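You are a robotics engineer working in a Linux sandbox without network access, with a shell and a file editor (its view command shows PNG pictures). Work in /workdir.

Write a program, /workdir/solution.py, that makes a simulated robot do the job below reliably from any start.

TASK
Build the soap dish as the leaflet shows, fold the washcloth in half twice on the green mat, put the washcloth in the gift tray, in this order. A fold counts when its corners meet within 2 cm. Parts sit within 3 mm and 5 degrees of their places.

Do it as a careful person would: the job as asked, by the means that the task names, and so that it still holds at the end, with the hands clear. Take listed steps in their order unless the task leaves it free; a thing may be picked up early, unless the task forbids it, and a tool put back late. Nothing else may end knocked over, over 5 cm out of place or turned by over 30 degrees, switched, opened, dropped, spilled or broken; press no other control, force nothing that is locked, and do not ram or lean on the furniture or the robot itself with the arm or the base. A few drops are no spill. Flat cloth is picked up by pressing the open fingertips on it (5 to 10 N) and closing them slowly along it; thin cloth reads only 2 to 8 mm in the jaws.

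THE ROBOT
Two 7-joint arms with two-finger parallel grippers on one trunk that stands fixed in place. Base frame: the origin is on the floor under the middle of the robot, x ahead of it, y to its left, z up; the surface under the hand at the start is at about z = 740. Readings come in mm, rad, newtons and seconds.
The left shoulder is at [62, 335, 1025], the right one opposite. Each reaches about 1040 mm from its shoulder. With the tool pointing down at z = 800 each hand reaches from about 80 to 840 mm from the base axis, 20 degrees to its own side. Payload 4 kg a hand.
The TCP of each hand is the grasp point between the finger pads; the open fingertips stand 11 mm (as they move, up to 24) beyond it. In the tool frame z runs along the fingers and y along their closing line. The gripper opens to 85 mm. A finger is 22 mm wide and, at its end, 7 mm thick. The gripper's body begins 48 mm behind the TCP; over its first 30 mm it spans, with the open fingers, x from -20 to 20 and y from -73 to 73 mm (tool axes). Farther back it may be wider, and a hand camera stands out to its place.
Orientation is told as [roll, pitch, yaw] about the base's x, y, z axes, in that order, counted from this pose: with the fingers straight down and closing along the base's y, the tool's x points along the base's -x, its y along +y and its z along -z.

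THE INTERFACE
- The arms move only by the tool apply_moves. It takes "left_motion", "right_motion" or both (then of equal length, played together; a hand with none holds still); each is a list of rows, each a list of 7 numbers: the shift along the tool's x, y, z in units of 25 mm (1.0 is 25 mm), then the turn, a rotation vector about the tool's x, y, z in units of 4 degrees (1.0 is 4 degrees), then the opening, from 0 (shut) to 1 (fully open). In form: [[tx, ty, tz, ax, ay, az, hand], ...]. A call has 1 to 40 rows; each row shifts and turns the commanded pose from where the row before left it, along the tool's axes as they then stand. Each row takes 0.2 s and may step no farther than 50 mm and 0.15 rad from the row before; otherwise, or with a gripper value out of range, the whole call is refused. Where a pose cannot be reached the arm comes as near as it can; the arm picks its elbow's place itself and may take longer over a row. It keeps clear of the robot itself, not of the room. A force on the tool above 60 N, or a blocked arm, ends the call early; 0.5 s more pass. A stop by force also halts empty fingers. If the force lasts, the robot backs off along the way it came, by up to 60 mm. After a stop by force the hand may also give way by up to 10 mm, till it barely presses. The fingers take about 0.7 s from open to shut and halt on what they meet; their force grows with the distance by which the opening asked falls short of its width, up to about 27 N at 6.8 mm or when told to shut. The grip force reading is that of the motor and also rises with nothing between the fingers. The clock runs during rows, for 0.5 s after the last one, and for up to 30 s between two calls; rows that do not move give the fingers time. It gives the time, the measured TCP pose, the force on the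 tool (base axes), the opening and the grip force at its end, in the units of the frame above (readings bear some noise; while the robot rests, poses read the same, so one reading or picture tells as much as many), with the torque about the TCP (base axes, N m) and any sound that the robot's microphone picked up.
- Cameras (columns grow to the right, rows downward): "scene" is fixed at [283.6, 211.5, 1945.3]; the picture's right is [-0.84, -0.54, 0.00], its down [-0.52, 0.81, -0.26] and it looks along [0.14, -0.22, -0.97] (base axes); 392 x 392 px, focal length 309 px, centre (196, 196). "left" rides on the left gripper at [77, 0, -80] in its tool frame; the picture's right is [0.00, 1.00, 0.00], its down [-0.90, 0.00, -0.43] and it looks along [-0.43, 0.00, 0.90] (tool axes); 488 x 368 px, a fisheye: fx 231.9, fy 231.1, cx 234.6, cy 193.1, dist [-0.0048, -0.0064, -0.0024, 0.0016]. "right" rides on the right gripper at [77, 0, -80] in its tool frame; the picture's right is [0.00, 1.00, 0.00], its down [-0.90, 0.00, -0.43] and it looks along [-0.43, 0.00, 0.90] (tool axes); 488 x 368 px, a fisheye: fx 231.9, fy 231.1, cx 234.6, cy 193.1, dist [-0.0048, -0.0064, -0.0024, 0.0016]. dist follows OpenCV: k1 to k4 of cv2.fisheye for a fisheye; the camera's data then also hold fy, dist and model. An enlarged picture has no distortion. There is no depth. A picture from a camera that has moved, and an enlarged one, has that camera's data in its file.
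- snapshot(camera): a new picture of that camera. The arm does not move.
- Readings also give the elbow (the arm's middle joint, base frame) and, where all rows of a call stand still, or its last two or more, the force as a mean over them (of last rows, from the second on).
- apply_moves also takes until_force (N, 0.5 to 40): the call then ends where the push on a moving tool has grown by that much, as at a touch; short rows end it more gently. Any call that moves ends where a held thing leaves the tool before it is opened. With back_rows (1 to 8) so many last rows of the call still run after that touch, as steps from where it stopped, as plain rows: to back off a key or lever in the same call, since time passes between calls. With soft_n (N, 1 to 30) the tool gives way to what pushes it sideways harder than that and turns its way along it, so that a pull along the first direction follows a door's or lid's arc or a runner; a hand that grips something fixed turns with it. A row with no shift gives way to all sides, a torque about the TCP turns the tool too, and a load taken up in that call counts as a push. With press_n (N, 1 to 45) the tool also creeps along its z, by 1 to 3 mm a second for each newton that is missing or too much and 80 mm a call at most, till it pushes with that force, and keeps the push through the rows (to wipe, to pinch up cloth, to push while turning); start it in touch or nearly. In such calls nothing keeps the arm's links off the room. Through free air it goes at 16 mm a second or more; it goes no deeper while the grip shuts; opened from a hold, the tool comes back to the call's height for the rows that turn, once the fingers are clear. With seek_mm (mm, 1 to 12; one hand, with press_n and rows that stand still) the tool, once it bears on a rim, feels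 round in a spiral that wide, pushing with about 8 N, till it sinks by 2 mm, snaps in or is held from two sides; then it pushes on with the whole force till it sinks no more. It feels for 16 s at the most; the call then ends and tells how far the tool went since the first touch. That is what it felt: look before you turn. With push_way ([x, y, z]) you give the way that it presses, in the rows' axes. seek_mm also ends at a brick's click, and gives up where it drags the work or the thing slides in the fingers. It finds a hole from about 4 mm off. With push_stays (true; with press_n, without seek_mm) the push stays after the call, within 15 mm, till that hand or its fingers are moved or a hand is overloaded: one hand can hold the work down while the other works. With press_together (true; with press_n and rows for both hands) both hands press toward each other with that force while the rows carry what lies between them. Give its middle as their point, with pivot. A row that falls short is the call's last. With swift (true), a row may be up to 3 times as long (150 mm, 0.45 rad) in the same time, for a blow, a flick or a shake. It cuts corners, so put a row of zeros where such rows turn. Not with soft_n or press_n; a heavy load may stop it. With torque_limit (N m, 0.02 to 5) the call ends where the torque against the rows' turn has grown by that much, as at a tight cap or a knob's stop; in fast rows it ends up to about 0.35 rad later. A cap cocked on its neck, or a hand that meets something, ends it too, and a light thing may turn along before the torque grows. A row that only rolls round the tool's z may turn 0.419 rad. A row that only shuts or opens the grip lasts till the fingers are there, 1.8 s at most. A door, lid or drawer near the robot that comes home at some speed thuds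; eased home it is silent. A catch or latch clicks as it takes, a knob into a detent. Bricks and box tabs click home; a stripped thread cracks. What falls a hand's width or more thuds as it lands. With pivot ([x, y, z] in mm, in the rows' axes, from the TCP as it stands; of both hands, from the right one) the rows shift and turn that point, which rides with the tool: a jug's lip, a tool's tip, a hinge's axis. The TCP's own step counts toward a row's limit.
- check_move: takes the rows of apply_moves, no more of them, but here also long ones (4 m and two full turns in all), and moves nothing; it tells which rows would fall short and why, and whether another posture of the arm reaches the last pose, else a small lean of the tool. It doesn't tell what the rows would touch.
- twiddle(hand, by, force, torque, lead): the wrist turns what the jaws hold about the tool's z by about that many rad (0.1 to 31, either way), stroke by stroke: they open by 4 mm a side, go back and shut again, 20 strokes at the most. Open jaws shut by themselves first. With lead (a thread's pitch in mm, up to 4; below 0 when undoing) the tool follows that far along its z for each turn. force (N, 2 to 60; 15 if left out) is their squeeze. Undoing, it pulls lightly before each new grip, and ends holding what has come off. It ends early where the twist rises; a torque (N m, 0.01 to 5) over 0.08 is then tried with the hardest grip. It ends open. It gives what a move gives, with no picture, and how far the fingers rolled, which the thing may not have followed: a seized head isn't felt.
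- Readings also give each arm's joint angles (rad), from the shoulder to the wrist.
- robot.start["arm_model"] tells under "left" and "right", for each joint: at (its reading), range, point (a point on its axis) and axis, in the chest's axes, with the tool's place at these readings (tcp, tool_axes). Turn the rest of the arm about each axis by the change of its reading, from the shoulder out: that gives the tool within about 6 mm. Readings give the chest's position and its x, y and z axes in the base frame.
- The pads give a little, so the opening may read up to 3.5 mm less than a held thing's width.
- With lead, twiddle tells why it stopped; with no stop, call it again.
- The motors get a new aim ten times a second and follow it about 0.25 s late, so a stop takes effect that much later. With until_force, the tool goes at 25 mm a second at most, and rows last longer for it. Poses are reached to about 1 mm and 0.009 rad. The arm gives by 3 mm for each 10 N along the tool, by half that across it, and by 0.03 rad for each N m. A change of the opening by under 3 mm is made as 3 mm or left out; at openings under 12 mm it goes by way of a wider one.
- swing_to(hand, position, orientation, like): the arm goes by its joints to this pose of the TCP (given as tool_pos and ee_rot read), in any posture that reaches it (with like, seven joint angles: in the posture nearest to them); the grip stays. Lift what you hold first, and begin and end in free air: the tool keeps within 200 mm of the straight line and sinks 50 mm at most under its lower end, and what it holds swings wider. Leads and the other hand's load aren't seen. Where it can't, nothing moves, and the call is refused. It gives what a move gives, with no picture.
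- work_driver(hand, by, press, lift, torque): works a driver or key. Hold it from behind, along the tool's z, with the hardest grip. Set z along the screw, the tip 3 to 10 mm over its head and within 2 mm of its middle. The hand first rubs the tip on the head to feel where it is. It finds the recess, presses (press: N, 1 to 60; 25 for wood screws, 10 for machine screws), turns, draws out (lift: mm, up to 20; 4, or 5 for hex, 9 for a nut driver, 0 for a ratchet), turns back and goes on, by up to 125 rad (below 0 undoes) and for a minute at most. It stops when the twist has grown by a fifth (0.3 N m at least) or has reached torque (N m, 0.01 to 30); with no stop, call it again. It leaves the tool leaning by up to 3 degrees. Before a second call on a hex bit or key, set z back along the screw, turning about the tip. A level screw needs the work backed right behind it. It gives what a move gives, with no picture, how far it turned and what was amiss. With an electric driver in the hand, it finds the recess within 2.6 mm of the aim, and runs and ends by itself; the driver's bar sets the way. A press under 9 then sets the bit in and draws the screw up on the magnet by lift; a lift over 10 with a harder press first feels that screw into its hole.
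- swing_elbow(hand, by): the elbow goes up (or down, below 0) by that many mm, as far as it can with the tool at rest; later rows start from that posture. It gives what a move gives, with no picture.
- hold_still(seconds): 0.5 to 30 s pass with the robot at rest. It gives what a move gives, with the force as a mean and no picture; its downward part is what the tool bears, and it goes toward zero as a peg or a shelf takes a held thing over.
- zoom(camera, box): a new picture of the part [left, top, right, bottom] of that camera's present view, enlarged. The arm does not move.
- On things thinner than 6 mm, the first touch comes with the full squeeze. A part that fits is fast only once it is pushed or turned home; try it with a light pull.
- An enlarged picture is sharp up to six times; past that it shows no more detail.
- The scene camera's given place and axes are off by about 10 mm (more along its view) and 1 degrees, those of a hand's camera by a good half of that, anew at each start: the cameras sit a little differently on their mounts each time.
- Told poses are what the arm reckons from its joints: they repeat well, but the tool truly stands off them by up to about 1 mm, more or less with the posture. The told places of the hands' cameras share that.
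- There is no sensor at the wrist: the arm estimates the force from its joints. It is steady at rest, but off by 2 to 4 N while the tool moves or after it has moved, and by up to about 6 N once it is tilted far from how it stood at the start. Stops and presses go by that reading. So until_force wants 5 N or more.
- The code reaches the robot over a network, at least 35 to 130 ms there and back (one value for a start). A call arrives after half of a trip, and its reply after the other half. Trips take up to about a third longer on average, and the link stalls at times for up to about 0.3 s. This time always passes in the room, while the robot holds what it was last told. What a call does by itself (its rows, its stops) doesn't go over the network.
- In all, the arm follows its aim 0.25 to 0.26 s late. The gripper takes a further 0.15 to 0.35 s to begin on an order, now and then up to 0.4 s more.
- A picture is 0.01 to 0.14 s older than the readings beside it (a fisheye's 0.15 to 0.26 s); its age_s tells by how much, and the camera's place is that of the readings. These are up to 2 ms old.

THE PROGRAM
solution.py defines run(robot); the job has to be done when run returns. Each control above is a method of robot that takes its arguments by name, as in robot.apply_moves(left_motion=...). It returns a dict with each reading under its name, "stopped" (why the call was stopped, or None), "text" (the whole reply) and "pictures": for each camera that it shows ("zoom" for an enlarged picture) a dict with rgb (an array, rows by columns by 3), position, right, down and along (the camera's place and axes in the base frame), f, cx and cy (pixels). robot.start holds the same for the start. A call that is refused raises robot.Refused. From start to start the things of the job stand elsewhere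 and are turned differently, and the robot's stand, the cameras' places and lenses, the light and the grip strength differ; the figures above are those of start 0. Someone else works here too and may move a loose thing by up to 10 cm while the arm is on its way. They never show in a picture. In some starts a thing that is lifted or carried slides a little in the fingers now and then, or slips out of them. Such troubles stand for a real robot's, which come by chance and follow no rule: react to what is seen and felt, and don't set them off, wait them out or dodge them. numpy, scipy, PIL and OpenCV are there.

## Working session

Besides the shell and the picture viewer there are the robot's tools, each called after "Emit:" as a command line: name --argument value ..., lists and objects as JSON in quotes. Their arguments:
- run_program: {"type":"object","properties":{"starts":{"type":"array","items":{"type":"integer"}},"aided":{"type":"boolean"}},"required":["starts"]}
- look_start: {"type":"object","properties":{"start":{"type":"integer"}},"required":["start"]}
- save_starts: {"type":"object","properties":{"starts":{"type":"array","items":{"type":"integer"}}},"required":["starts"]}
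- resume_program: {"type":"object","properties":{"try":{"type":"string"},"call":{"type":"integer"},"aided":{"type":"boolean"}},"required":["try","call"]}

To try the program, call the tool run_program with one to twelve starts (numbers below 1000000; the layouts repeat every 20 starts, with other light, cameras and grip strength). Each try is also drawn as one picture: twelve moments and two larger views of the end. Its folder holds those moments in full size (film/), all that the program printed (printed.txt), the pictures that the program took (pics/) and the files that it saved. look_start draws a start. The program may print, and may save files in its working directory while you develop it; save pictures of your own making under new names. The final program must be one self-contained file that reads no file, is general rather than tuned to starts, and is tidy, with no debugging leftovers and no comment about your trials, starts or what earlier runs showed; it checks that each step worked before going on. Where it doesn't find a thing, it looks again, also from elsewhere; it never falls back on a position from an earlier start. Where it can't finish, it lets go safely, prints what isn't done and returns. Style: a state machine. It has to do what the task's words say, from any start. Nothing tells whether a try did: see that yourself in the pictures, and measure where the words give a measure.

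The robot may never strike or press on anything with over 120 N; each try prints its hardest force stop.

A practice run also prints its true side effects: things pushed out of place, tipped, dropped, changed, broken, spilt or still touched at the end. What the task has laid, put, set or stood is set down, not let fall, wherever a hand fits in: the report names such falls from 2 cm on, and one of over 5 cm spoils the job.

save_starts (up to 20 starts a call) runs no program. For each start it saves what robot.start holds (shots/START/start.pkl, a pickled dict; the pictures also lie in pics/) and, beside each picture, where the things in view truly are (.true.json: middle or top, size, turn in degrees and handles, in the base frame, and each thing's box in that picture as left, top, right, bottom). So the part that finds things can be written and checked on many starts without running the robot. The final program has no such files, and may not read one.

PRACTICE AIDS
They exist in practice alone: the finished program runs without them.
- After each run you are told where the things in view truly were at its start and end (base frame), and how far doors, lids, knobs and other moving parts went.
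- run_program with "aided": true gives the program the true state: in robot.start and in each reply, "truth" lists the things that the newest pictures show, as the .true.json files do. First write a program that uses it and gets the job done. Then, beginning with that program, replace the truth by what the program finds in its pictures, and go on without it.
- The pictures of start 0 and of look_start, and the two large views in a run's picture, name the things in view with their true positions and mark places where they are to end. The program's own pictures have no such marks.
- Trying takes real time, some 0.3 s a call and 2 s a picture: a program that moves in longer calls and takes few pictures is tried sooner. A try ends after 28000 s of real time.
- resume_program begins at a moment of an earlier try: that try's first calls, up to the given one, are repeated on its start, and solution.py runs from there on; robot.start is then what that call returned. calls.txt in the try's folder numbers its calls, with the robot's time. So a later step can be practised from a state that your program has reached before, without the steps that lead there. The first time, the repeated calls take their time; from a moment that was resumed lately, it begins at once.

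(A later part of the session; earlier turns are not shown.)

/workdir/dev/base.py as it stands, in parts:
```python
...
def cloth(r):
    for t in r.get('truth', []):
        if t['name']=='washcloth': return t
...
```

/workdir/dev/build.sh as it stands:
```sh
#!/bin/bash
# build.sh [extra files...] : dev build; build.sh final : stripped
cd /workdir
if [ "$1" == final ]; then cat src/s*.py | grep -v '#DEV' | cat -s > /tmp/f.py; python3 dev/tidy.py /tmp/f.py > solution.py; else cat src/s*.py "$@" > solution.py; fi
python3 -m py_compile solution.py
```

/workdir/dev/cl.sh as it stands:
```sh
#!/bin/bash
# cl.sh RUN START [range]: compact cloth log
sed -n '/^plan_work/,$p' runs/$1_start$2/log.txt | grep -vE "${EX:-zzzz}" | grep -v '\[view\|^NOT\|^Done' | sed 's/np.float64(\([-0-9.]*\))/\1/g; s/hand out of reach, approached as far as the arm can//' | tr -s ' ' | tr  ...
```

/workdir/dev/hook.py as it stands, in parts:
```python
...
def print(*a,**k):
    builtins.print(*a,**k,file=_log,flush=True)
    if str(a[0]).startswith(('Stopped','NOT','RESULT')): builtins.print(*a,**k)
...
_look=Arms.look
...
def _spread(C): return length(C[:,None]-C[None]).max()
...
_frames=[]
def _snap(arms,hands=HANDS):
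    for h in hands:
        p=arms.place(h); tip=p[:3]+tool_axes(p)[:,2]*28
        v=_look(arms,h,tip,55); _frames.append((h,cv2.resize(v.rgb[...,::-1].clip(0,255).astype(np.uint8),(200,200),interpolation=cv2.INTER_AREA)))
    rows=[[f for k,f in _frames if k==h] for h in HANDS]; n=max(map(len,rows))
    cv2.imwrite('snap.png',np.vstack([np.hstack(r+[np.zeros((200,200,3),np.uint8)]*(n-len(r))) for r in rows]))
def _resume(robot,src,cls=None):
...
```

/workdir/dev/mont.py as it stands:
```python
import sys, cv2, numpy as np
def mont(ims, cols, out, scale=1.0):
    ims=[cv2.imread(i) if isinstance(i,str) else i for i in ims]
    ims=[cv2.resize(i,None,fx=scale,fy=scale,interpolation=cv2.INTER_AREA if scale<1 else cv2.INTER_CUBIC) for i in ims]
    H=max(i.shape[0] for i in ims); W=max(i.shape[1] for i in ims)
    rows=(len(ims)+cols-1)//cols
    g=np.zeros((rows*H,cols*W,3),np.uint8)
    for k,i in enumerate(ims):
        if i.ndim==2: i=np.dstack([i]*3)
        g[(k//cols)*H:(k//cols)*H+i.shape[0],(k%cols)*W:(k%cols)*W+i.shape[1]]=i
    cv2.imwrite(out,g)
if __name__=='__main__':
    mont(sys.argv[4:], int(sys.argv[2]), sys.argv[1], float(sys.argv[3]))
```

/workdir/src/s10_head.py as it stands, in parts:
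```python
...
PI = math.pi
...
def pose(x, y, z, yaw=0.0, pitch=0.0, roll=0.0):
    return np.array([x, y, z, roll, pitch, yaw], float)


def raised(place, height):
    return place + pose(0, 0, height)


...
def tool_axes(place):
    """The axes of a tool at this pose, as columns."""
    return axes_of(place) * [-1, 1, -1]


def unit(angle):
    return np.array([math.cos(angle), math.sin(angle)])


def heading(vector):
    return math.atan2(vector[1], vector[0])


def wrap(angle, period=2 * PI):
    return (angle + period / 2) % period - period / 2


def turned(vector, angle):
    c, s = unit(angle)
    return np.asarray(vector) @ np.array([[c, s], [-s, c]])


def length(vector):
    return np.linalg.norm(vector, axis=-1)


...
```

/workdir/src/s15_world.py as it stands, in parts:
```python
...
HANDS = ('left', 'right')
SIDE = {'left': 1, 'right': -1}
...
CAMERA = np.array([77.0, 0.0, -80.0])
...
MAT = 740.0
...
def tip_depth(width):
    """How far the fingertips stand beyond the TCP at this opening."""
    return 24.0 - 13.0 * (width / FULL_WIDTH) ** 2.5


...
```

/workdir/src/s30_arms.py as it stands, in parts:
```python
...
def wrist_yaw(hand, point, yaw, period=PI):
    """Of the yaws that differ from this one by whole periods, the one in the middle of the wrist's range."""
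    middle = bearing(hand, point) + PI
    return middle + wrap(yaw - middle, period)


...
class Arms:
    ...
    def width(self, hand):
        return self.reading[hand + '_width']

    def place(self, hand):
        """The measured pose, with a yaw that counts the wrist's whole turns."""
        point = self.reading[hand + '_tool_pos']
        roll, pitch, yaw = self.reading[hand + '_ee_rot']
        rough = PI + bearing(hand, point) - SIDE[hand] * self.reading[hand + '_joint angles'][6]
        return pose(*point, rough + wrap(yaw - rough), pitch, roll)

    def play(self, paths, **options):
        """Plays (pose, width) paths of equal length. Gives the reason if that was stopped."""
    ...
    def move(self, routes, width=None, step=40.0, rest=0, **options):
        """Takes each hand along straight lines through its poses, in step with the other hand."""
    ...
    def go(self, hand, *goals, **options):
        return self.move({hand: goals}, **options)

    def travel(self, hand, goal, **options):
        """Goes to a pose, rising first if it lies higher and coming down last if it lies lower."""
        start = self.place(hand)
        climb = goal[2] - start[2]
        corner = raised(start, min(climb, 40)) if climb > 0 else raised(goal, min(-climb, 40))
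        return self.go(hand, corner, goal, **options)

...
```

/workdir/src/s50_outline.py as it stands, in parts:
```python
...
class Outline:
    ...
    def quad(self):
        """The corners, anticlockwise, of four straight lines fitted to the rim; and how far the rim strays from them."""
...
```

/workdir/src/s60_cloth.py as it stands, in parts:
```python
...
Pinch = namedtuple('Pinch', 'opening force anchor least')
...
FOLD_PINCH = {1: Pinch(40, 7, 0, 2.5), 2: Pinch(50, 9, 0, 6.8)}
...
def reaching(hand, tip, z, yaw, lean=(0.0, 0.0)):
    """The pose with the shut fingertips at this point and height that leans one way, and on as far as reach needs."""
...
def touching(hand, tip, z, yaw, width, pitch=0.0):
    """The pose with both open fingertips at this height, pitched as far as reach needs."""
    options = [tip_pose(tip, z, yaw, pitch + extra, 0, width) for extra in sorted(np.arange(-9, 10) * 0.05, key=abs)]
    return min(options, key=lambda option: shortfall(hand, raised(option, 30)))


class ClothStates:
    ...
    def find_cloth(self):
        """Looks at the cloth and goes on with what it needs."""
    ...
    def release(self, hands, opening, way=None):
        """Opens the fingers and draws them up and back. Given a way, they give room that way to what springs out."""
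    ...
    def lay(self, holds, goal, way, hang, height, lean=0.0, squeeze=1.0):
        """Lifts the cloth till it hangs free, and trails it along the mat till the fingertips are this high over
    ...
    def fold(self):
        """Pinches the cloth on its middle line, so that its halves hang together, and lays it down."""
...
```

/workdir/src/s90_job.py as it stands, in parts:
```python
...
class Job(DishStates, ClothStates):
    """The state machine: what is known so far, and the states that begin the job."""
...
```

View /workdir/v/a.png

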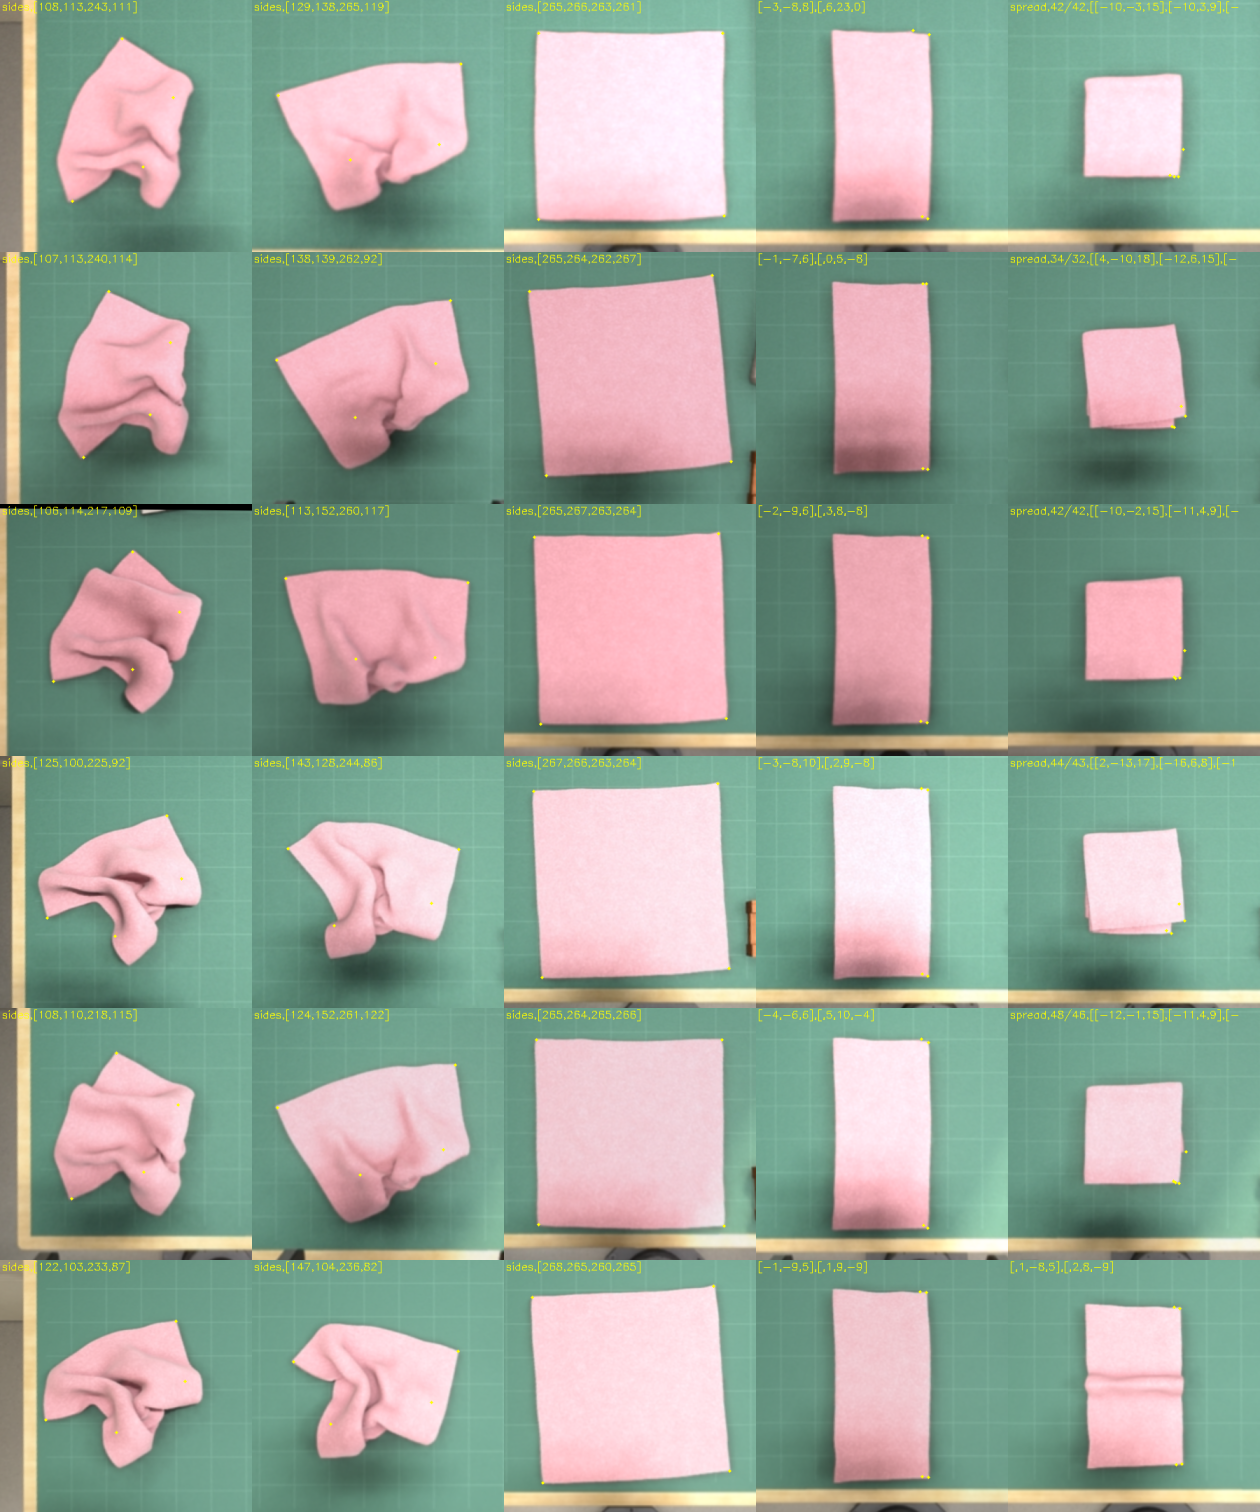

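```bash
cd /workdir
EX='hover|agrees|touch' dev/cl.sh 024 2 3,5; sed -n '58,72p' runs/024_start2/calls.txt | cut -c1-150;  EX='hover|agrees' dev/cl.sh 024 10 4,6
```

```text
F 49.2| cloth 0 [558. 52.] area 0.562 [202. 216. 138. 254.] 25.3| TRUE open 0.56 sides [113 152 260 117]|open_out 52.0| edge 0.86 0 0.03 [-15. -24.]| pinch [(2.2 7.3 6.0) (0.2 6.1 6.0)]| lifted [5.6 5.6]| hanging [5.6 5.6]| laid [6.0 5.6]
F 84.5| cloth 0 [519. 23.] area 1.015 [266. 270. 266. 265.] 3.5| TRUE open 1.0 sides [265 267 263 264]|fold 88.3| pinch [(1.3 6.7 4.4) (1.1 7.2 4.4)]| lifted [4.4 4.4]| hanging [4.4 4.0]| laid [4.4 4.4]
F 112.0| cloth 1 [524. 48.] area 0.524 [136. 272. 137. 265.] 3.6| TRUE open 0.53 [-2 -9 6] [ 3 8 -8]|fold 115.5| pinch [(-1.2 9.9 10.4) (-0.2 9.9 8.0)]| lifted [8.0 8.0]| hanging [8.0 8.0]| laid [8.4 8.0]

58 108.0 s apply_moves
59 108.1 s zoom
60 108.2 s zoom
61 110.6 s apply_moves
62 112.0 s apply_moves
63 115.5 s apply_moves
64 115.6 s zoom
65 119.9 s apply_moves
66 120.0 s zoom
67 120.1 s zoom
68 121.3 s apply_moves
69 123.0 s apply_moves
70 124.7 s apply_moves
71 129.8 s apply_moves
72 131.2 s apply_moves
F 80.9| cloth 0 [622. 20.] area 1.013 [266. 268. 267. 266.] 3.2| TRUE open 1.0 sides [268 265 260 265]|fold 84.7| touch [(1.0 [-1.4 0.2 3.1]) (1.0 [0.9 1.8 2.9])]| pinch [(2.0 7.0 4.5) (1.3 7.4 4.5)]| lifted [4.5 4.5]| hanging [4.5 4.5]| laid [4.5 4.5]
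F 113.3| cloth 1 [619. 50.] area 0.514 [134. 274. 134. 263.] 3.7| TRUE open 0.51 [-1 -9 5] [ 1 9 -9]|fold 117.1| touch [(-2.2 [-0.9 0.7 2.8]) (-2.8 [0.2 -0.1 3.6])]| pinch [(-1.0 9.8 9.1) (-0.8 10.8 8.4)]| lifted [6.6 8.0]
F 142.9| cloth 1 [619. 52.] area 0.441 [136. 234. 134. 223.] 4.5| TRUE open 0.44 [ 1 -8 5] [ 2 8 -9]|fold 146.7| touch [(-2.4 [-0.6 -0.3 4.2]) (-2.7 [0.6 -1.6 2.6])]| pinch [(-0.8 10.4 10.5) (-1.2 9.9 10.5)]| lifted [10.1 9.4]| hanging [10.1 9.4]| laid [10.1 9.4]
```

```bash
cd /workdir; cat >> dev/hook.py <<'E'
def _tc(job,tag):
    r=job.arms.robot.snapshot(camera='scene'); t=[t for t in r.get('truth') or [] if t['name']=='washcloth']
    if not t:
        r=job.arms.robot.snapshot(camera='left'); t=[t for t in r.get('truth') or [] if t['name']=='washcloth']
    C=np.array(t[0]['own_corners']) if t else np.zeros((4,3))
    builtins.print(tag,(C-[0,0,MAT]).round().astype(int).tolist(),[job.arms.width(h) for h in HANDS],'spread %.0f'%_spread(C[:,:2]))
def _side(job,hand,az,dist=150,h=60):
    """side picture from azimuth az"""
    a=job.arms; c=job.cloth.middle; yaw=wrist_yaw(hand,c,az,2*PI)
    p=pose(*(c+dist*unit(az)),MAT+h+60,yaw,-0.6); p[:3]-=tool_axes(p)@CAMERA
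    a.travel(hand,p,width=85,rest=1); v=_look(a,hand,[*c,MAT+10],95); _frames.append((hand,cv2.resize(v.rgb[...,::-1].clip(0,255).astype(np.uint8),(200,200),interpolation=cv2.INTER_AREA)))
    job.nside=getattr(job,'nside',-1)+1; cv2.imwrite('side%d.png'%job.nside,v.rgb[...,::-1].clip(0,255).astype(np.uint8))
E
cat > dev/c2.py <<'E'
class Test(Job):
    def film(self): _tc(self,'film'); _snap(self.arms)
    def pinch(self,*a,**k):
        _tc(self,'before'); r=Job.pinch(self,*a,**k); self.film(); return r
def run(robot):
    j=_resume(robot,'024_start2',Test); j.folds=1; j.spot=j.work
    j.find_cloth(); j.fold(); j.find_cloth(); _tc(j,'end'); _side(j,'right',-PI/2,200)
E
dev/build.sh dev/hook.py dev/c2.py
```

```text
(no output)
```

Emit:
resume_program --try "024_start2" --call 62 --aided true

```text
start 2: the program ran to its end; ended at 150 s after 32 calls; force stops 0; side effects: none; picture: runs/025_start2/film.png
truly, at the start (base frame, mm): soap dish frame middle [411.0, -317.0, 748.0], turned -86.0 degrees; wooden slat middle [729.0, -369.0, 754.0], turned 88.0 degrees; wooden slat middle [691.0, -368.0, 754.0], turned 88.0 degrees; wooden slat middle [653.0, -366.0, 754.0], turned 88.0 degrees; wooden slat middle [615.0, -365.0, 754.0], turned 88.0 degrees; wooden slat middle [577.0, -364.0, 754.0], turned 88.0 degrees; wooden slat middle [539.0, -363.0, 754.0], turned 88.0 degrees; violet soap bar middle [631.0, -459.0, 757.0], turned 178.0 degrees; washcloth middle [625.0, 111.0, 760.0], its own corners [[663.0, 51.0, 743.0], [581.0, 118.0, 743.0], [564.0, 231.0, 749.0], [749.0, 118.0, 745.0]], 41% lying open; green mat top [734.0, -180.0, 740.0], turned 90.0 degrees; gift tray top [632.0, -412.0, 745.0], turned 178.0 degrees; gift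 tray middle [632.0, -412.0, 752.0], turned 178.0 degrees; wing nut middle [661.0, -750.0, 758.0], turned -180.0 degrees
truly, at the end (base frame, mm): soap dish frame middle [411.0, -317.0, 748.0], turned -86.0 degrees; wooden slat middle [729.0, -369.0, 754.0], turned 88.0 degrees; wooden slat middle [691.0, -368.0, 754.0], turned 88.0 degrees; wooden slat middle [653.0, -366.0, 754.0], turned 88.0 degrees; wooden slat middle [615.0, -365.0, 754.0], turned 88.0 degrees; wooden slat middle [577.0, -364.0, 754.0], turned 88.0 degrees; wooden slat middle [539.0, -363.0, 754.0], turned 88.0 degrees; violet soap bar middle [631.0, -459.0, 757.0], turned 178.0 degrees; washcloth middle [524.0, 48.0, 752.0], its own corners [[462.0, -22.0, 756.0], [451.0, -7.0, 750.0], [453.0, -5.0, 743.0], [493.0, -21.0, 743.0]], 28% lying open; green mat top [734.0, -180.0, 740.0], turned 90.0 degrees; gift tray top [632.0, -412.0, 745.0], turned 178.0 degrees; gift tray middle [632.0, -412.0, 752.0], turned 178.0 degrees; leaflet middle [928.0, -89.0, 873.0], turned -81.0 degrees
before [[392, -16, 9], [394, -7, 3], [659, -9, 3], [656, -17, 11]] [85.2, 85.2] spread 267
film [[418, -23, 8], [414, -13, 3], [635, -10, 3], [633, -16, 11]] [7.6, 8.0] spread 221
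film [[365, -19, 27], [369, -8, 17], [386, -8, 14], [405, -16, 29]] [7.6, 8.0] spread 40
film [[461, -24, 15], [450, -10, 11], [451, -7, 3], [490, -22, 3]] [7.6, 8.0] spread 42
end [[462, -22, 16], [451, -7, 10], [453, -5, 3], [493, -21, 3]] [85.2, 85.2] spread 44
```

```bash
cd /workdir; python3 dev/mont.py v/a.png 2 1.0 runs/025_start2/snap.png runs/025_start2/side0.png
```

```text
(no output)
```

View /workdir/v/a.png

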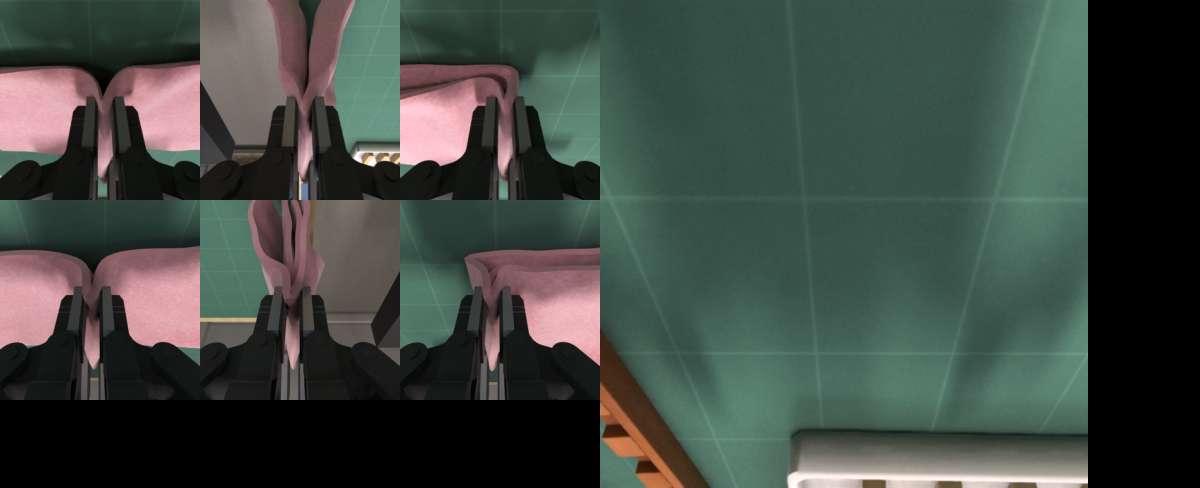

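```bash
cd /workdir; sed -i 's/yaw=wrist_yaw(hand,c,az,2\*PI)/yaw=wrist_yaw(hand,c,az+PI,2*PI)/; s/p=pose(\*(c+dist\*unit(az)),MAT+h+60,yaw,-0.6)/p=pose(*(c+dist*unit(az)),MAT+h+60,yaw,-0.3)/' dev/hook.py
cat > dev/c4.py <<'E'
P=dict(depth=36,opening=38,force=9,height=16,tilt=0.5,short=0,anchor=1)
class Test(Job):
    def film(self,tag='film'): _tc(self,tag); _snap(self.arms)
    def fold(self):
        arms=self.arms
        corners,_=self.cloth.quad()
        ends=(corners+np.roll(corners,1,axis=0))/2
        far,near=ends[ends[:,0].argmax()],ends[ends[:,0].argmin()]
        way=heading(near-far); way=PI+wrap(way-PI); ahead=unit(way); across=way-PI/2; size=length(near-far)
        pinch=Pinch(P['opening'],P['force'],P['anchor'],6.5); aside,lean=44,0.35
        yaws={'left':PI,'right':0}
        start=far+ahead*(P['depth']-pinch.opening/2)
        places={h:touching(h,start+SIDE[h]*aside*unit(across),MAT+9+11*lean,across+yaws[h],pinch.opening,-lean) for h in HANDS}
        _tc(self,'before')
        ok=self.pinch(places,pinch,{h:way for h in HANDS}); self.film('pinched')
        start=far+ahead*(P['depth']-4); end=near-ahead*(P['depth']-4+P['short']); mid=(start+end)/2; R=length(end-start)/2
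        def at(h,a):
            z=25+(P['height']+12-25)*a/PI+0.72*R*math.sin(a)
            return reaching(h,mid-ahead*R*math.cos(a)+SIDE[h]*aside*unit(across),MAT+z,across+yaws[h],-unit(across)*SIDE[h]*lean-ahead*P['tilt']*a/PI)
        arms.move({h:[at(h,a) for a in np.linspace(0,PI/2,5)[1:]] for h in HANDS},step=20); self.film('top')
        arms.move({h:[at(h,a) for a in np.linspace(PI/2,PI,5)[1:]] for h in HANDS},step=20); self.film('down')
        shares=np.r_[np.linspace(0.2,1,7),1,1]
        arms.play({h:[(arms.place(h),s*50) for s in shares] for h in HANDS}); self.film('open')
        arms.move({h:[arms.place(h)+pose(*40*ahead,8)] for h in HANDS},step=10); self.film('swept')
        arms.move({h:[raised(arms.place(h),100)] for h in HANDS}); self.folds=2; self.spot=mid
def run(robot):
    j=_resume(robot,'024_start2',Test); j.folds=1; j.spot=j.work
    j.find_cloth(); j.fold(); j.find_cloth(); _tc(j,'end'); _side(j,'right',-PI/2,170)
E
dev/build.sh dev/hook.py dev/c4.py
```

```text
(no output)
```

Emit:
resume_program --try "024_start2" --call 62 --aided true

```text
start 2: the program ran to its end; ended at 153 s after 39 calls; force stops 0; side effects: none; picture: runs/026_start2/film.png
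truly, at the start (base frame, mm): soap dish frame middle [411.0, -317.0, 748.0], turned -86.0 degrees; wooden slat middle [729.0, -369.0, 754.0], turned 88.0 degrees; wooden slat middle [691.0, -368.0, 754.0], turned 88.0 degrees; wooden slat middle [653.0, -366.0, 754.0], turned 88.0 degrees; wooden slat middle [615.0, -365.0, 754.0], turned 88.0 degrees; wooden slat middle [577.0, -364.0, 754.0], turned 88.0 degrees; wooden slat middle [539.0, -363.0, 754.0], turned 88.0 degrees; violet soap bar middle [631.0, -459.0, 757.0], turned 178.0 degrees; washcloth middle [625.0, 111.0, 760.0], its own corners [[663.0, 51.0, 743.0], [581.0, 118.0, 743.0], [564.0, 231.0, 749.0], [749.0, 118.0, 745.0]], 41% lying open; green mat top [734.0, -180.0, 740.0], turned 90.0 degrees; gift tray top [632.0, -412.0, 745.0], turned 178.0 degrees; gift tray middle [632.0, -412.0, 752.0], turned 178.0 degrees; wing nut middle [661.0, -750.0, 758.0], turned -180.0 degrees
truly, at the end (base frame, mm): soap dish frame middle [411.0, -317.0, 748.0], turned -86.0 degrees; wooden slat middle [729.0, -369.0, 754.0], turned 88.0 degrees; wooden slat middle [691.0, -368.0, 754.0], turned 88.0 degrees; wooden slat middle [653.0, -366.0, 754.0], turned 88.0 degrees; wooden slat middle [615.0, -365.0, 754.0], turned 88.0 degrees; wooden slat middle [577.0, -364.0, 754.0], turned 88.0 degrees; wooden slat middle [539.0, -363.0, 754.0], turned 88.0 degrees; violet soap bar middle [631.0, -459.0, 757.0], turned 178.0 degrees; washcloth middle [451.0, 48.0, 753.0], its own corners [[399.0, -19.0, 749.0], [400.0, -10.0, 743.0], [390.0, -9.0, 764.0], [371.0, -13.0, 759.0]], 29% lying open; green mat top [734.0, -180.0, 740.0], turned 90.0 degrees; gift tray top [632.0, -412.0, 745.0], turned 178.0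 degrees; gift tray middle [632.0, -412.0, 752.0], turned 178.0 degrees
before [[392, -16, 9], [394, -7, 3], [659, -9, 3], [656, -17, 11]] [85.2, 85.2] spread 267
pinched [[396, -18, 9], [398, -9, 3], [627, -5, 20], [627, -14, 27]] [10.4, 8.0] spread 231
top [[397, -18, 9], [398, -9, 3], [527, -7, 94], [524, -15, 101]] [10.4, 8.0] spread 130
down [[399, -18, 9], [400, -9, 3], [426, -8, 22], [421, -15, 29]] [10.4, 7.6] spread 29
open [[399, -18, 9], [400, -10, 3], [402, -9, 39], [396, -14, 49]] [50.0, 50.0] spread 9
swept [[399, -19, 9], [400, -10, 3], [390, -9, 24], [371, -13, 19]] [50.0, 50.0] spread 29
end [[399, -19, 9], [400, -10, 3], [390, -9, 24], [371, -13, 19]] [85.2, 85.2] spread 29
```

```bash
cd /workdir; cat > dev/sn.sh <<'E'
#!/bin/bash
# sn.sh : last run's snap + last c + side
cd /workdir; d=$(ls -d runs/*/ | sort | tail -1)
python3 - $d <<'P'
import sys,cv2,glob,numpy as np
d=sys.argv[1]; ims=[cv2.imread(d+'snap.png')]+[cv2.imread(f) for f in sorted(glob.glob(d+'c[0-9]*.png'))[-1:]+sorted(glob.glob(d+'side*.png'))]
ims=[i for i in ims if i is not None]
cv2.imwrite('v/a.png',np.hstack([cv2.resize(i,(round(i.shape[1]*330/i.shape[0]),330),interpolation=cv2.INTER_AREA) for i in ims]))
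P
grep -E 'touch|pinch|!!' $d/log.txt | sed 's/np.float64(\([-0-9.]*\))/\1/g' | cut -c1-150
E
chmod +x dev/sn.sh; dev/sn.sh
```

```text
    touch [(-3.1, [-0.7, 0.4, 2.5]), (-2.9, [-0.5, -0.7, 2.5])]
    pinch [(-3.0, 8.6, 10.0), (-2.5, 7.5, 8.0)]
  !! left hand out of reach, approached as far as the arm can: row 4 (row 4: joint 4 at its end (1 is at the shoulder); short by 4.0 mm and 0.0 rad)
```

View /workdir/v/a.png

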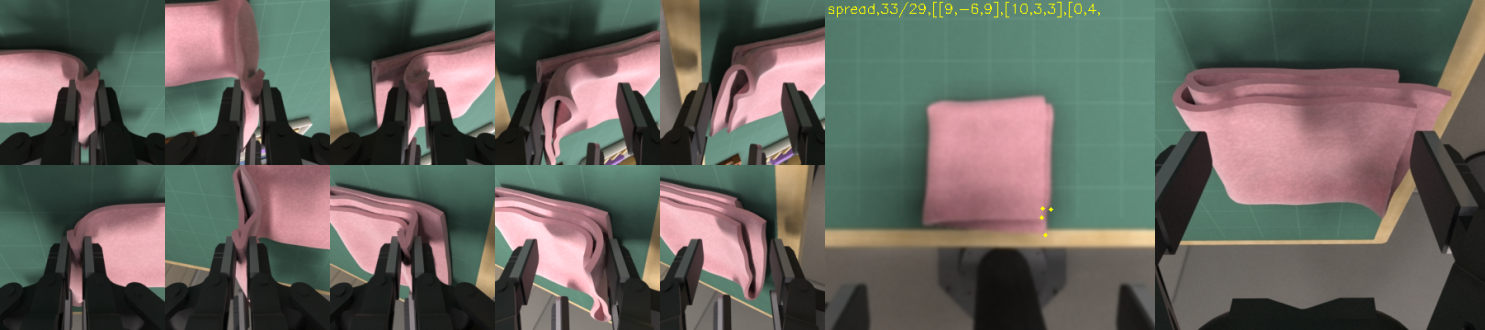

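```bash
cd /workdir
grep -n '84.5 s' runs/024_start2/calls.txt
cat > dev/c5.py <<'E'
P=dict(depth=36,opening=38,force=8,height=14,tilt=(0.3,0.5),short=(4,16),shift=(6,12),inset=45,sweep=30)
class Test(Job):
    def film(self,tag='film',hands=HANDS): _tc(self,tag); _snap(self.arms,hands)
    def fold(self):
        arms=self.arms; k=self.folds
        corners,_=self.cloth.quad(); mid=corners.mean(0)
        way=(PI,PI/2)[k]
        local=turned(corners-mid,-way)
        first=np.argmin(local@[1,1]); a,b,c,d=np.roll(corners,-first,axis=0)   # a: back right, b: front right, c: front left, d: back left
        way=way+wrap(heading(b-a+c-d)-way); ahead,left=unit(way),unit(way+PI/2)
        pinch=Pinch(P['opening'],P['force'],1,(2.5,6.5)[k]); D=P['depth']
        if k==0: spans={'left':(a+17*left,b+17*left-left*P['shift'][0]),'right':(d-17*left,c-17*left-left*P['shift'][1])}
        else: spans={'left':(d-P['inset']*left,c-P['inset']*left)}
        yaws={h:wrist_yaw(h,s[0],way+PI/2) for h,s in spans.items()}
        places={h:touching(h,s[0]+ahead*(D-pinch.opening/2),MAT+4.5*(k+1),yaws[h],pinch.opening) for h,s in spans.items()}
        H=list(spans)
        _tc(self,'before')
        ok=self.pinch(places,pinch,{h:way for h in H}); self.film('pinched',H)
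        def at(h,t):
            start=spans[h][0]+ahead*(D-4); end=spans[h][1]-ahead*(D-4+P['short'][k]); R=length(end-start)/2
            z=25+(P['height']+6*(k+1)-25)*t/PI+0.72*R*math.sin(t)
            return reaching(h,start+(end-start)*(1-math.cos(t))/2,MAT+z,yaws[h],-ahead*P['tilt'][k]*t/PI)
        arms.move({h:[at(h,t) for t in np.linspace(0,PI,9)[1:]] for h in H},step=20); self.film('down',H)
        shares=np.r_[np.linspace(0.2,1,7),1,1]
        arms.play({h:[(arms.place(h),s*50) for s in shares] for h in H}); self.film('open',H)
        arms.move({h:[arms.place(h)+pose(*P['sweep']*ahead,8)] for h in H},step=10)
        arms.move({h:[raised(arms.place(h),100)] for h in H}); self.folds+=1; self.spot=mid+ahead*66
def run(robot):
    j=_resume(robot,'024_start2',Test); j.folds=0; j.spot=j.work
    j.find_cloth(); j.fold(); j.find_cloth(); j.fold(); j.find_cloth(); _tc(j,'end'); _side(j,'left',PI,130)
E
dev/build.sh dev/hook.py dev/c5.py
```

```text
44:44 84.5 s apply_moves
```

Emit:
resume_program --try "024_start2" --call 44 --aided true

```text
start 2: the program ran to its end; ended at 144 s after 51 calls; force stops 0; side effects: none; picture: runs/027_start2/film.png
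truly, at the start (base frame, mm): soap dish frame middle [411.0, -317.0, 748.0], turned -86.0 degrees; wooden slat middle [729.0, -369.0, 754.0], turned 88.0 degrees; wooden slat middle [691.0, -368.0, 754.0], turned 88.0 degrees; wooden slat middle [653.0, -366.0, 754.0], turned 88.0 degrees; wooden slat middle [615.0, -365.0, 754.0], turned 88.0 degrees; wooden slat middle [577.0, -364.0, 754.0], turned 88.0 degrees; wooden slat middle [539.0, -363.0, 754.0], turned 88.0 degrees; violet soap bar middle [631.0, -459.0, 757.0], turned 178.0 degrees; washcloth middle [625.0, 111.0, 760.0], its own corners [[663.0, 51.0, 743.0], [581.0, 118.0, 743.0], [564.0, 231.0, 749.0], [749.0, 118.0, 745.0]], 41% lying open; green mat top [734.0, -180.0, 740.0], turned 90.0 degrees; gift tray top [632.0, -412.0, 745.0], turned 178.0 degrees; gift tray middle [632.0, -412.0, 752.0], turned 178.0 degrees; wing nut middle [661.0, -750.0, 758.0], turned -180.0 degrees
truly, at the end (base frame, mm): soap dish frame middle [411.0, -317.0, 748.0], turned -86.0 degrees; wooden slat middle [729.0, -369.0, 754.0], turned 88.0 degrees; wooden slat middle [691.0, -368.0, 754.0], turned 88.0 degrees; wooden slat middle [653.0, -366.0, 754.0], turned 88.0 degrees; wooden slat middle [615.0, -365.0, 754.0], turned 88.0 degrees; wooden slat middle [577.0, -364.0, 754.0], turned 88.0 degrees; wooden slat middle [539.0, -363.0, 754.0], turned 88.0 degrees; violet soap bar middle [631.0, -459.0, 757.0], turned 178.0 degrees; washcloth middle [438.0, 60.0, 751.0], its own corners [[356.0, -54.0, 746.0], [389.0, 150.0, 743.0], [379.0, 157.0, 750.0], [380.0, 128.0, 755.0]], 38% lying open; green mat top [734.0, -180.0, 740.0], turned 90.0 degrees; gift tray top [632.0, -412.0, 745.0], turned 178.0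 degrees; gift tray middle [632.0, -412.0, 752.0], turned 178.0 degrees
before [[393, -114, 3], [385, 151, 3], [652, 160, 3], [657, -103, 6]] [84.8, 85.2] spread 377
pinched [[397, -114, 3], [390, 152, 3], [620, 158, 22], [622, -105, 20]] [5.2, 5.6] spread 352
down [[397, -114, 3], [390, 152, 3], [419, 158, 20], [426, -97, 20]] [5.2, 5.6] spread 273
open [[397, -114, 3], [390, 152, 3], [394, 158, 31], [400, -93, 47]] [50.4, 50.0] spread 272
before [[397, -114, 3], [390, 152, 3], [380, 159, 11], [374, -100, 12]] [85.2, 84.8] spread 274
pinched [[395, -112, 3], [389, 150, 3], [379, 157, 11], [374, -81, 41]] [3.2, 84.8] spread 269
down [[356, -52, 4], [389, 150, 3], [379, 157, 11], [377, 124, 36]] [3.2, 84.8] spread 210
open [[356, -54, 6], [389, 150, 3], [379, 157, 11], [380, 126, 23]] [49.6, 84.8] spread 212
end [[356, -54, 6], [389, 150, 3], [379, 157, 10], [380, 128, 15]] [85.2, 84.8] spread 212
```

```bash
cd /workdir; sed -i "s/\[-1:\]+sorted/[-2:]+sorted/" dev/sn.sh; dev/sn.sh
```

```text
    touch [(0.0, [0.7, -1.4, 1.6]), (-0.3, [0.2, 0.4, 2.1])]
    pinch [(0.2, 7.4, 5.2), (0.6, 8.1, 6.0)]
    touch [(-1.9, [0.6, 0.1, 2.6])]
    pinch [(-1.6, 7.2, 4.0)]
```

View /workdir/v/a.png

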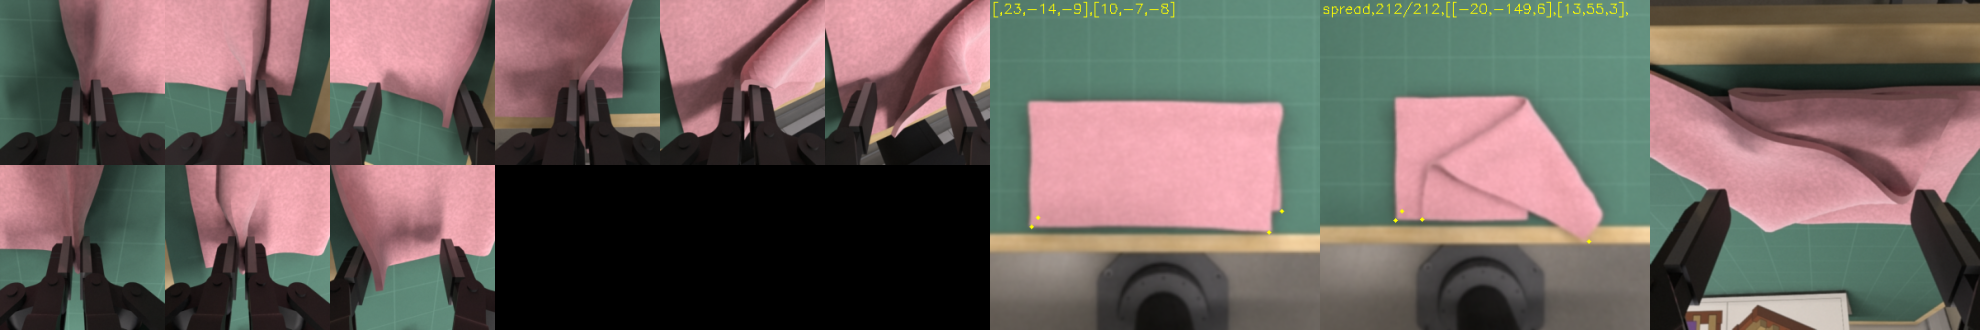

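```bash
cd /workdir; cat > dev/c6.py <<'E'
P=dict(depth=40,opening=46,force=8,height=12,tilt=0.8,short=18,inset=42,sweep=30,scoop=0.2,skew=0.033,off=-4,side=4)
class Test(Job):
    def film(self,tag='film',hands=HANDS):
        if tag!='film': _tc(self,tag); _snap(self.arms,hands)
    def fold(self):
        return self.fold2() if self.folds else self.fold1()
    def square(self,way):
        corners,_=self.cloth.quad(); mid=corners.mean(0)
        a,b,c,d=np.roll(corners,-np.argmin(turned(corners-mid,-way)@[1,1]),axis=0)   # a: back right, b: front right, c: front left, d: back left
        return a,b,c,d
    def fold1(self):
        a,b,c,d=self.square(0); mid=(a+b+c+d)/4; across=heading(c+d-a-b)+P['skew']; pinch=FOLD_PINCH[1]; aside=length(c+d-a-b)/4-22
        mid=mid+unit(across-PI/2)*P['off']
        places={h:touching(h,mid+SIDE[h]*aside*unit(across),MAT+4.5,across+PI+PI*(h=='right')-2*PI*(h=='right'),pinch.opening) for h in HANDS}
        self.pinch(places,pinch)
        self.lay({h:(SIDE[h]*aside,PI/2+PI*(h=='left')) for h in HANDS},self.work+[70,0],0,113,10); self.folds=1
        self.release(HANDS,pinch.opening,0); _tc(self,'fold1')
    def fold2(self):
        arms=self.arms; h='left'; H=[h]; a,b,c,d=self.square(PI/2)
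        way=heading(b-a+c-d); ahead,left=unit(way),unit(way+PI/2)
        pinch=Pinch(P['opening'],P['force'],1,6.5); D=P['depth']
        s0,s1=d-P['inset']*left,c-(P['inset']+P['side'])*left
        yaw=wrist_yaw(h,s0,way+PI/2)
        place=reaching(h,s0+ahead*(D-pinch.opening/2),MAT+4.5,yaw,ahead*P['scoop']); place[:3]+=(24-tip_depth(pinch.opening))*tool_axes(place)[:,2]
        _tc(self,'before')
        ok=self.pinch({h:place},pinch,{h:way}); self.film('pinched',H)
        def at(t):
            start=s0+ahead*(D-4); end=s1-ahead*(D-4+P['short']); R=length(end-start)/2
            z=25+(P['height']+12-25)*t/PI+0.72*R*math.sin(t)
            return reaching(h,start+(end-start)*(1-math.cos(t))/2,MAT+z,yaw,ahead*(P['scoop']-(P['tilt']+P['scoop'])*t/PI))
        arms.move({h:[at(t) for t in np.linspace(0,PI,9)[1:]]},step=20); self.film('down',H)
        shares=np.r_[np.linspace(0.2,1,7),1,1]
        arms.play({h:[(arms.place(h)+pose(0,0,s*25*math.sin(P['tilt'])*0.6),s*50) for s in shares]}); self.film('open',H)
        arms.move({h:[arms.place(h)+pose(*P['sweep']*ahead,8)]},step=10); self.film('swept',H)
        arms.move({h:[raised(arms.place(h),100)]}); self.folds+=1; self.spot=(b+c)/2-ahead*66
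E
cat > dev/r.py <<'E'
def run(robot):
    j=_resume(robot,'024_start2',Test); j.folds=0; j.spot=j.work
    j.find_cloth(); j.fold(); j.find_cloth(); j.fold(); j.find_cloth(); _tc(j,'end'); _side(j,'left',PI,130)
E
dev/build.sh dev/hook.py dev/c6.py dev/r.py
```

```text
(no output)
```

Emit:
resume_program --try "024_start2" --call 44 --aided true

```text
start 2: the program ran to its end; ended at 149 s after 44 calls; force stops 0; side effects: none; picture: runs/028_start2/film.png
truly, at the start (base frame, mm): soap dish frame middle [411.0, -317.0, 748.0], turned -86.0 degrees; wooden slat middle [729.0, -369.0, 754.0], turned 88.0 degrees; wooden slat middle [691.0, -368.0, 754.0], turned 88.0 degrees; wooden slat middle [653.0, -366.0, 754.0], turned 88.0 degrees; wooden slat middle [615.0, -365.0, 754.0], turned 88.0 degrees; wooden slat middle [577.0, -364.0, 754.0], turned 88.0 degrees; wooden slat middle [539.0, -363.0, 754.0], turned 88.0 degrees; violet soap bar middle [631.0, -459.0, 757.0], turned 178.0 degrees; washcloth middle [625.0, 111.0, 760.0], its own corners [[663.0, 51.0, 743.0], [581.0, 118.0, 743.0], [564.0, 231.0, 749.0], [749.0, 118.0, 745.0]], 41% lying open; green mat top [734.0, -180.0, 740.0], turned 90.0 degrees; gift tray top [632.0, -412.0, 745.0], turned 178.0 degrees; gift tray middle [632.0, -412.0, 752.0], turned 178.0 degrees; wing nut middle [661.0, -750.0, 758.0], turned -180.0 degrees
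truly, at the end (base frame, mm): soap dish frame middle [411.0, -317.0, 748.0], turned -86.0 degrees; wooden slat middle [729.0, -369.0, 754.0], turned 88.0 degrees; wooden slat middle [691.0, -368.0, 754.0], turned 88.0 degrees; wooden slat middle [653.0, -366.0, 754.0], turned 88.0 degrees; wooden slat middle [615.0, -365.0, 754.0], turned 88.0 degrees; wooden slat middle [577.0, -364.0, 754.0], turned 88.0 degrees; wooden slat middle [539.0, -363.0, 754.0], turned 88.0 degrees; violet soap bar middle [631.0, -459.0, 757.0], turned 178.0 degrees; washcloth middle [538.0, 95.0, 752.0], its own corners [[483.0, 163.0, 755.0], [473.0, 159.0, 748.0], [478.0, 161.0, 743.0], [483.0, 144.0, 767.0]], 28% lying open; green mat top [734.0, -180.0, 740.0], turned 90.0 degrees; gift tray top [632.0, -412.0, 745.0], turned 178.0 degrees; gift tray middle [632.0, -412.0, 752.0], turned 178.0 degrees
fold1 [[476, -100, 10], [476, 165, 8], [481, 167, 3], [482, -101, 3]] [39.6, 40.0] spread 268
before [[476, -100, 10], [476, 165, 8], [481, 167, 3], [482, -101, 3]] [85.2, 85.2] spread 268
pinched [[484, -81, 36], [473, 160, 8], [478, 161, 3], [492, -77, 29]] [8.4, 85.2] spread 242
down [[486, 110, 43], [473, 159, 8], [478, 161, 3], [499, 97, 36]] [7.2, 85.2] spread 67
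open [[486, 158, 40], [473, 159, 8], [478, 161, 3], [515, 92, 52]] [50.0, 85.2] spread 79
swept [[483, 163, 20], [473, 159, 8], [478, 161, 3], [484, 144, 28]] [50.0, 85.2] spread 19
end [[483, 163, 15], [473, 159, 8], [478, 161, 3], [483, 144, 27]] [85.2, 85.2] spread 19
```

```bash
cd /workdir; dev/sn.sh
```

```text
    touch [(1.0, [0.7, -1.0, 1.5]), (0.2, [0.1, 0.7, 1.6])]
    pinch [(1.2, 7.7, 5.6), (1.2, 7.2, 4.0)]
    touch [(1.3, [-1.6, -1.7, 0.5])]
    pinch [(2.7, 6.4, 9.2)]
```

View /workdir/v/a.png

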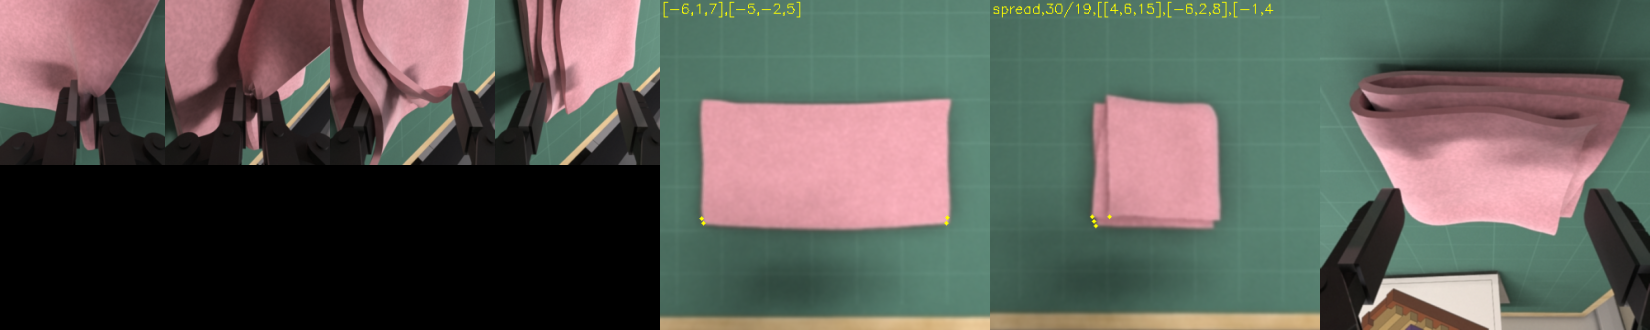

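```bash
cd /workdir; grep -n -A1 '^fold\|cloth 1' runs/027_start2/log.txt | head; sed -n '60,75p' runs/027_start2/calls.txt | tr '\n' '|'; grep -c . runs/027_start2/calls.txt
```

```text
15:    cloth 1 [447.  24.] area 0.532 [136. 268. 138. 274.] 6.5
16-    TRUE open 0.52 [ 23 -14  -9] [10 -7 -8]
60 102.7 s zoom|61 102.8 s zoom|62 106.8 s apply_moves|63 106.8 s snapshot|64 106.9 s zoom|65 107.0 s zoom|66 109.6 s apply_moves|67 109.7 s snapshot|68 109.8 s zoom|69 109.8 s zoom|70 111.2 s apply_moves|71 112.4 s apply_moves|72 116.2 s apply_moves|73 116.2 s zoom|74 116.4 s snapshot|75 118.8 s apply_moves|95
```

```bash
cd /workdir; cat > dev/r.py <<'E'
P.update(depth=46,opening=52,short=12,side=-8,tilt=0.5)
def run(robot):
    j=_resume(robot,'024_start2',Test); j.folds=1; j.spot=j.work
    j.find_cloth(); j.fold(); j.find_cloth(); _tc(j,'end'); _side(j,'left',PI,130)
E
dev/build.sh dev/hook.py dev/c6.py dev/r.py
```

```text
(no output)
```

Emit:
resume_program --try "027_start2" --call 71 --aided true

```text
start 2: the program ran to its end; ended at 145 s after 29 calls; force stops 0; side effects: none; picture: runs/029_start2/film.png
truly, at the start (base frame, mm): soap dish frame middle [411.0, -317.0, 748.0], turned -86.0 degrees; wooden slat middle [729.0, -369.0, 754.0], turned 88.0 degrees; wooden slat middle [691.0, -368.0, 754.0], turned 88.0 degrees; wooden slat middle [653.0, -366.0, 754.0], turned 88.0 degrees; wooden slat middle [615.0, -365.0, 754.0], turned 88.0 degrees; wooden slat middle [577.0, -364.0, 754.0], turned 88.0 degrees; wooden slat middle [539.0, -363.0, 754.0], turned 88.0 degrees; violet soap bar middle [631.0, -459.0, 757.0], turned 178.0 degrees; washcloth middle [625.0, 111.0, 760.0], its own corners [[663.0, 51.0, 743.0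], [581.0, 118.0, 743.0], [564.0, 231.0, 749.0], [749.0, 118.0, 745.0]], 41% lying open; green mat top [734.0, -180.0, 740.0], turned 90.0 degrees; gift tray top [632.0, -412.0, 745.0], turned 178.0 degrees; gift tray middle [632.0, -412.0, 752.0], turned 178.0 degrees; wing nut middle [661.0, -750.0, 758.0], turned -180.0 degrees
truly, at the end (base frame, mm): soap dish frame middle [411.0, -317.0, 748.0], turned -86.0 degrees; wooden slat middle [729.0, -369.0, 754.0], turned 88.0 degrees; wooden slat middle [691.0, -368.0, 754.0], turned 88.0 degrees; wooden slat middle [653.0, -366.0, 754.0], turned 88.0 degrees; wooden slat middle [615.0, -365.0, 754.0], turned 88.0 degrees; wooden slat middle [577.0, -364.0, 754.0], turned 88.0 degrees; wooden slat middle [539.0, -363.0, 754.0], turned 88.0 degrees; violet soap bar middle [631.0, -459.0, 757.0], turned 178.0 degrees; washcloth middle [444.0, 88.0, 754.0], its own corners [[390.0, 136.0, 761.0], [390.0, 152.0, 743.0], [380.0, 160.0, 750.0], [367.0, 142.0, 753.0]], 28% lying open; green mat top [734.0, -180.0, 740.0], turned 90.0 degrees; gift tray top [632.0, -412.0, 745.0], turned 178.0 degrees; gift tray middle [632.0, -412.0, 752.0], turned 178.0 degrees
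before [[397, -114, 3], [390, 152, 3], [380, 159, 11], [374, -100, 12]] [85.2, 84.8] spread 274
pinched [[398, -69, 24], [390, 152, 3], [380, 159, 11], [381, -76, 50]] [10.8, 84.8] spread 235
down [[392, 100, 27], [390, 152, 3], [380, 160, 12], [375, 111, 50]] [10.4, 84.8] spread 61
open [[391, 129, 35], [390, 152, 3], [380, 160, 11], [368, 139, 28]] [50.4, 84.8] spread 33
swept [[390, 136, 21], [390, 152, 3], [380, 160, 10], [367, 142, 13]] [50.4, 84.8] spread 26
end [[390, 136, 21], [390, 152, 3], [380, 160, 10], [367, 142, 13]] [85.2, 84.8] spread 26
```

```bash
cd /workdir; dev/sn.sh
```

```text
    touch [(4.0, [0.6, -1.5, 2.0])]
    pinch [(4.0, 7.1, 11.2)]
```

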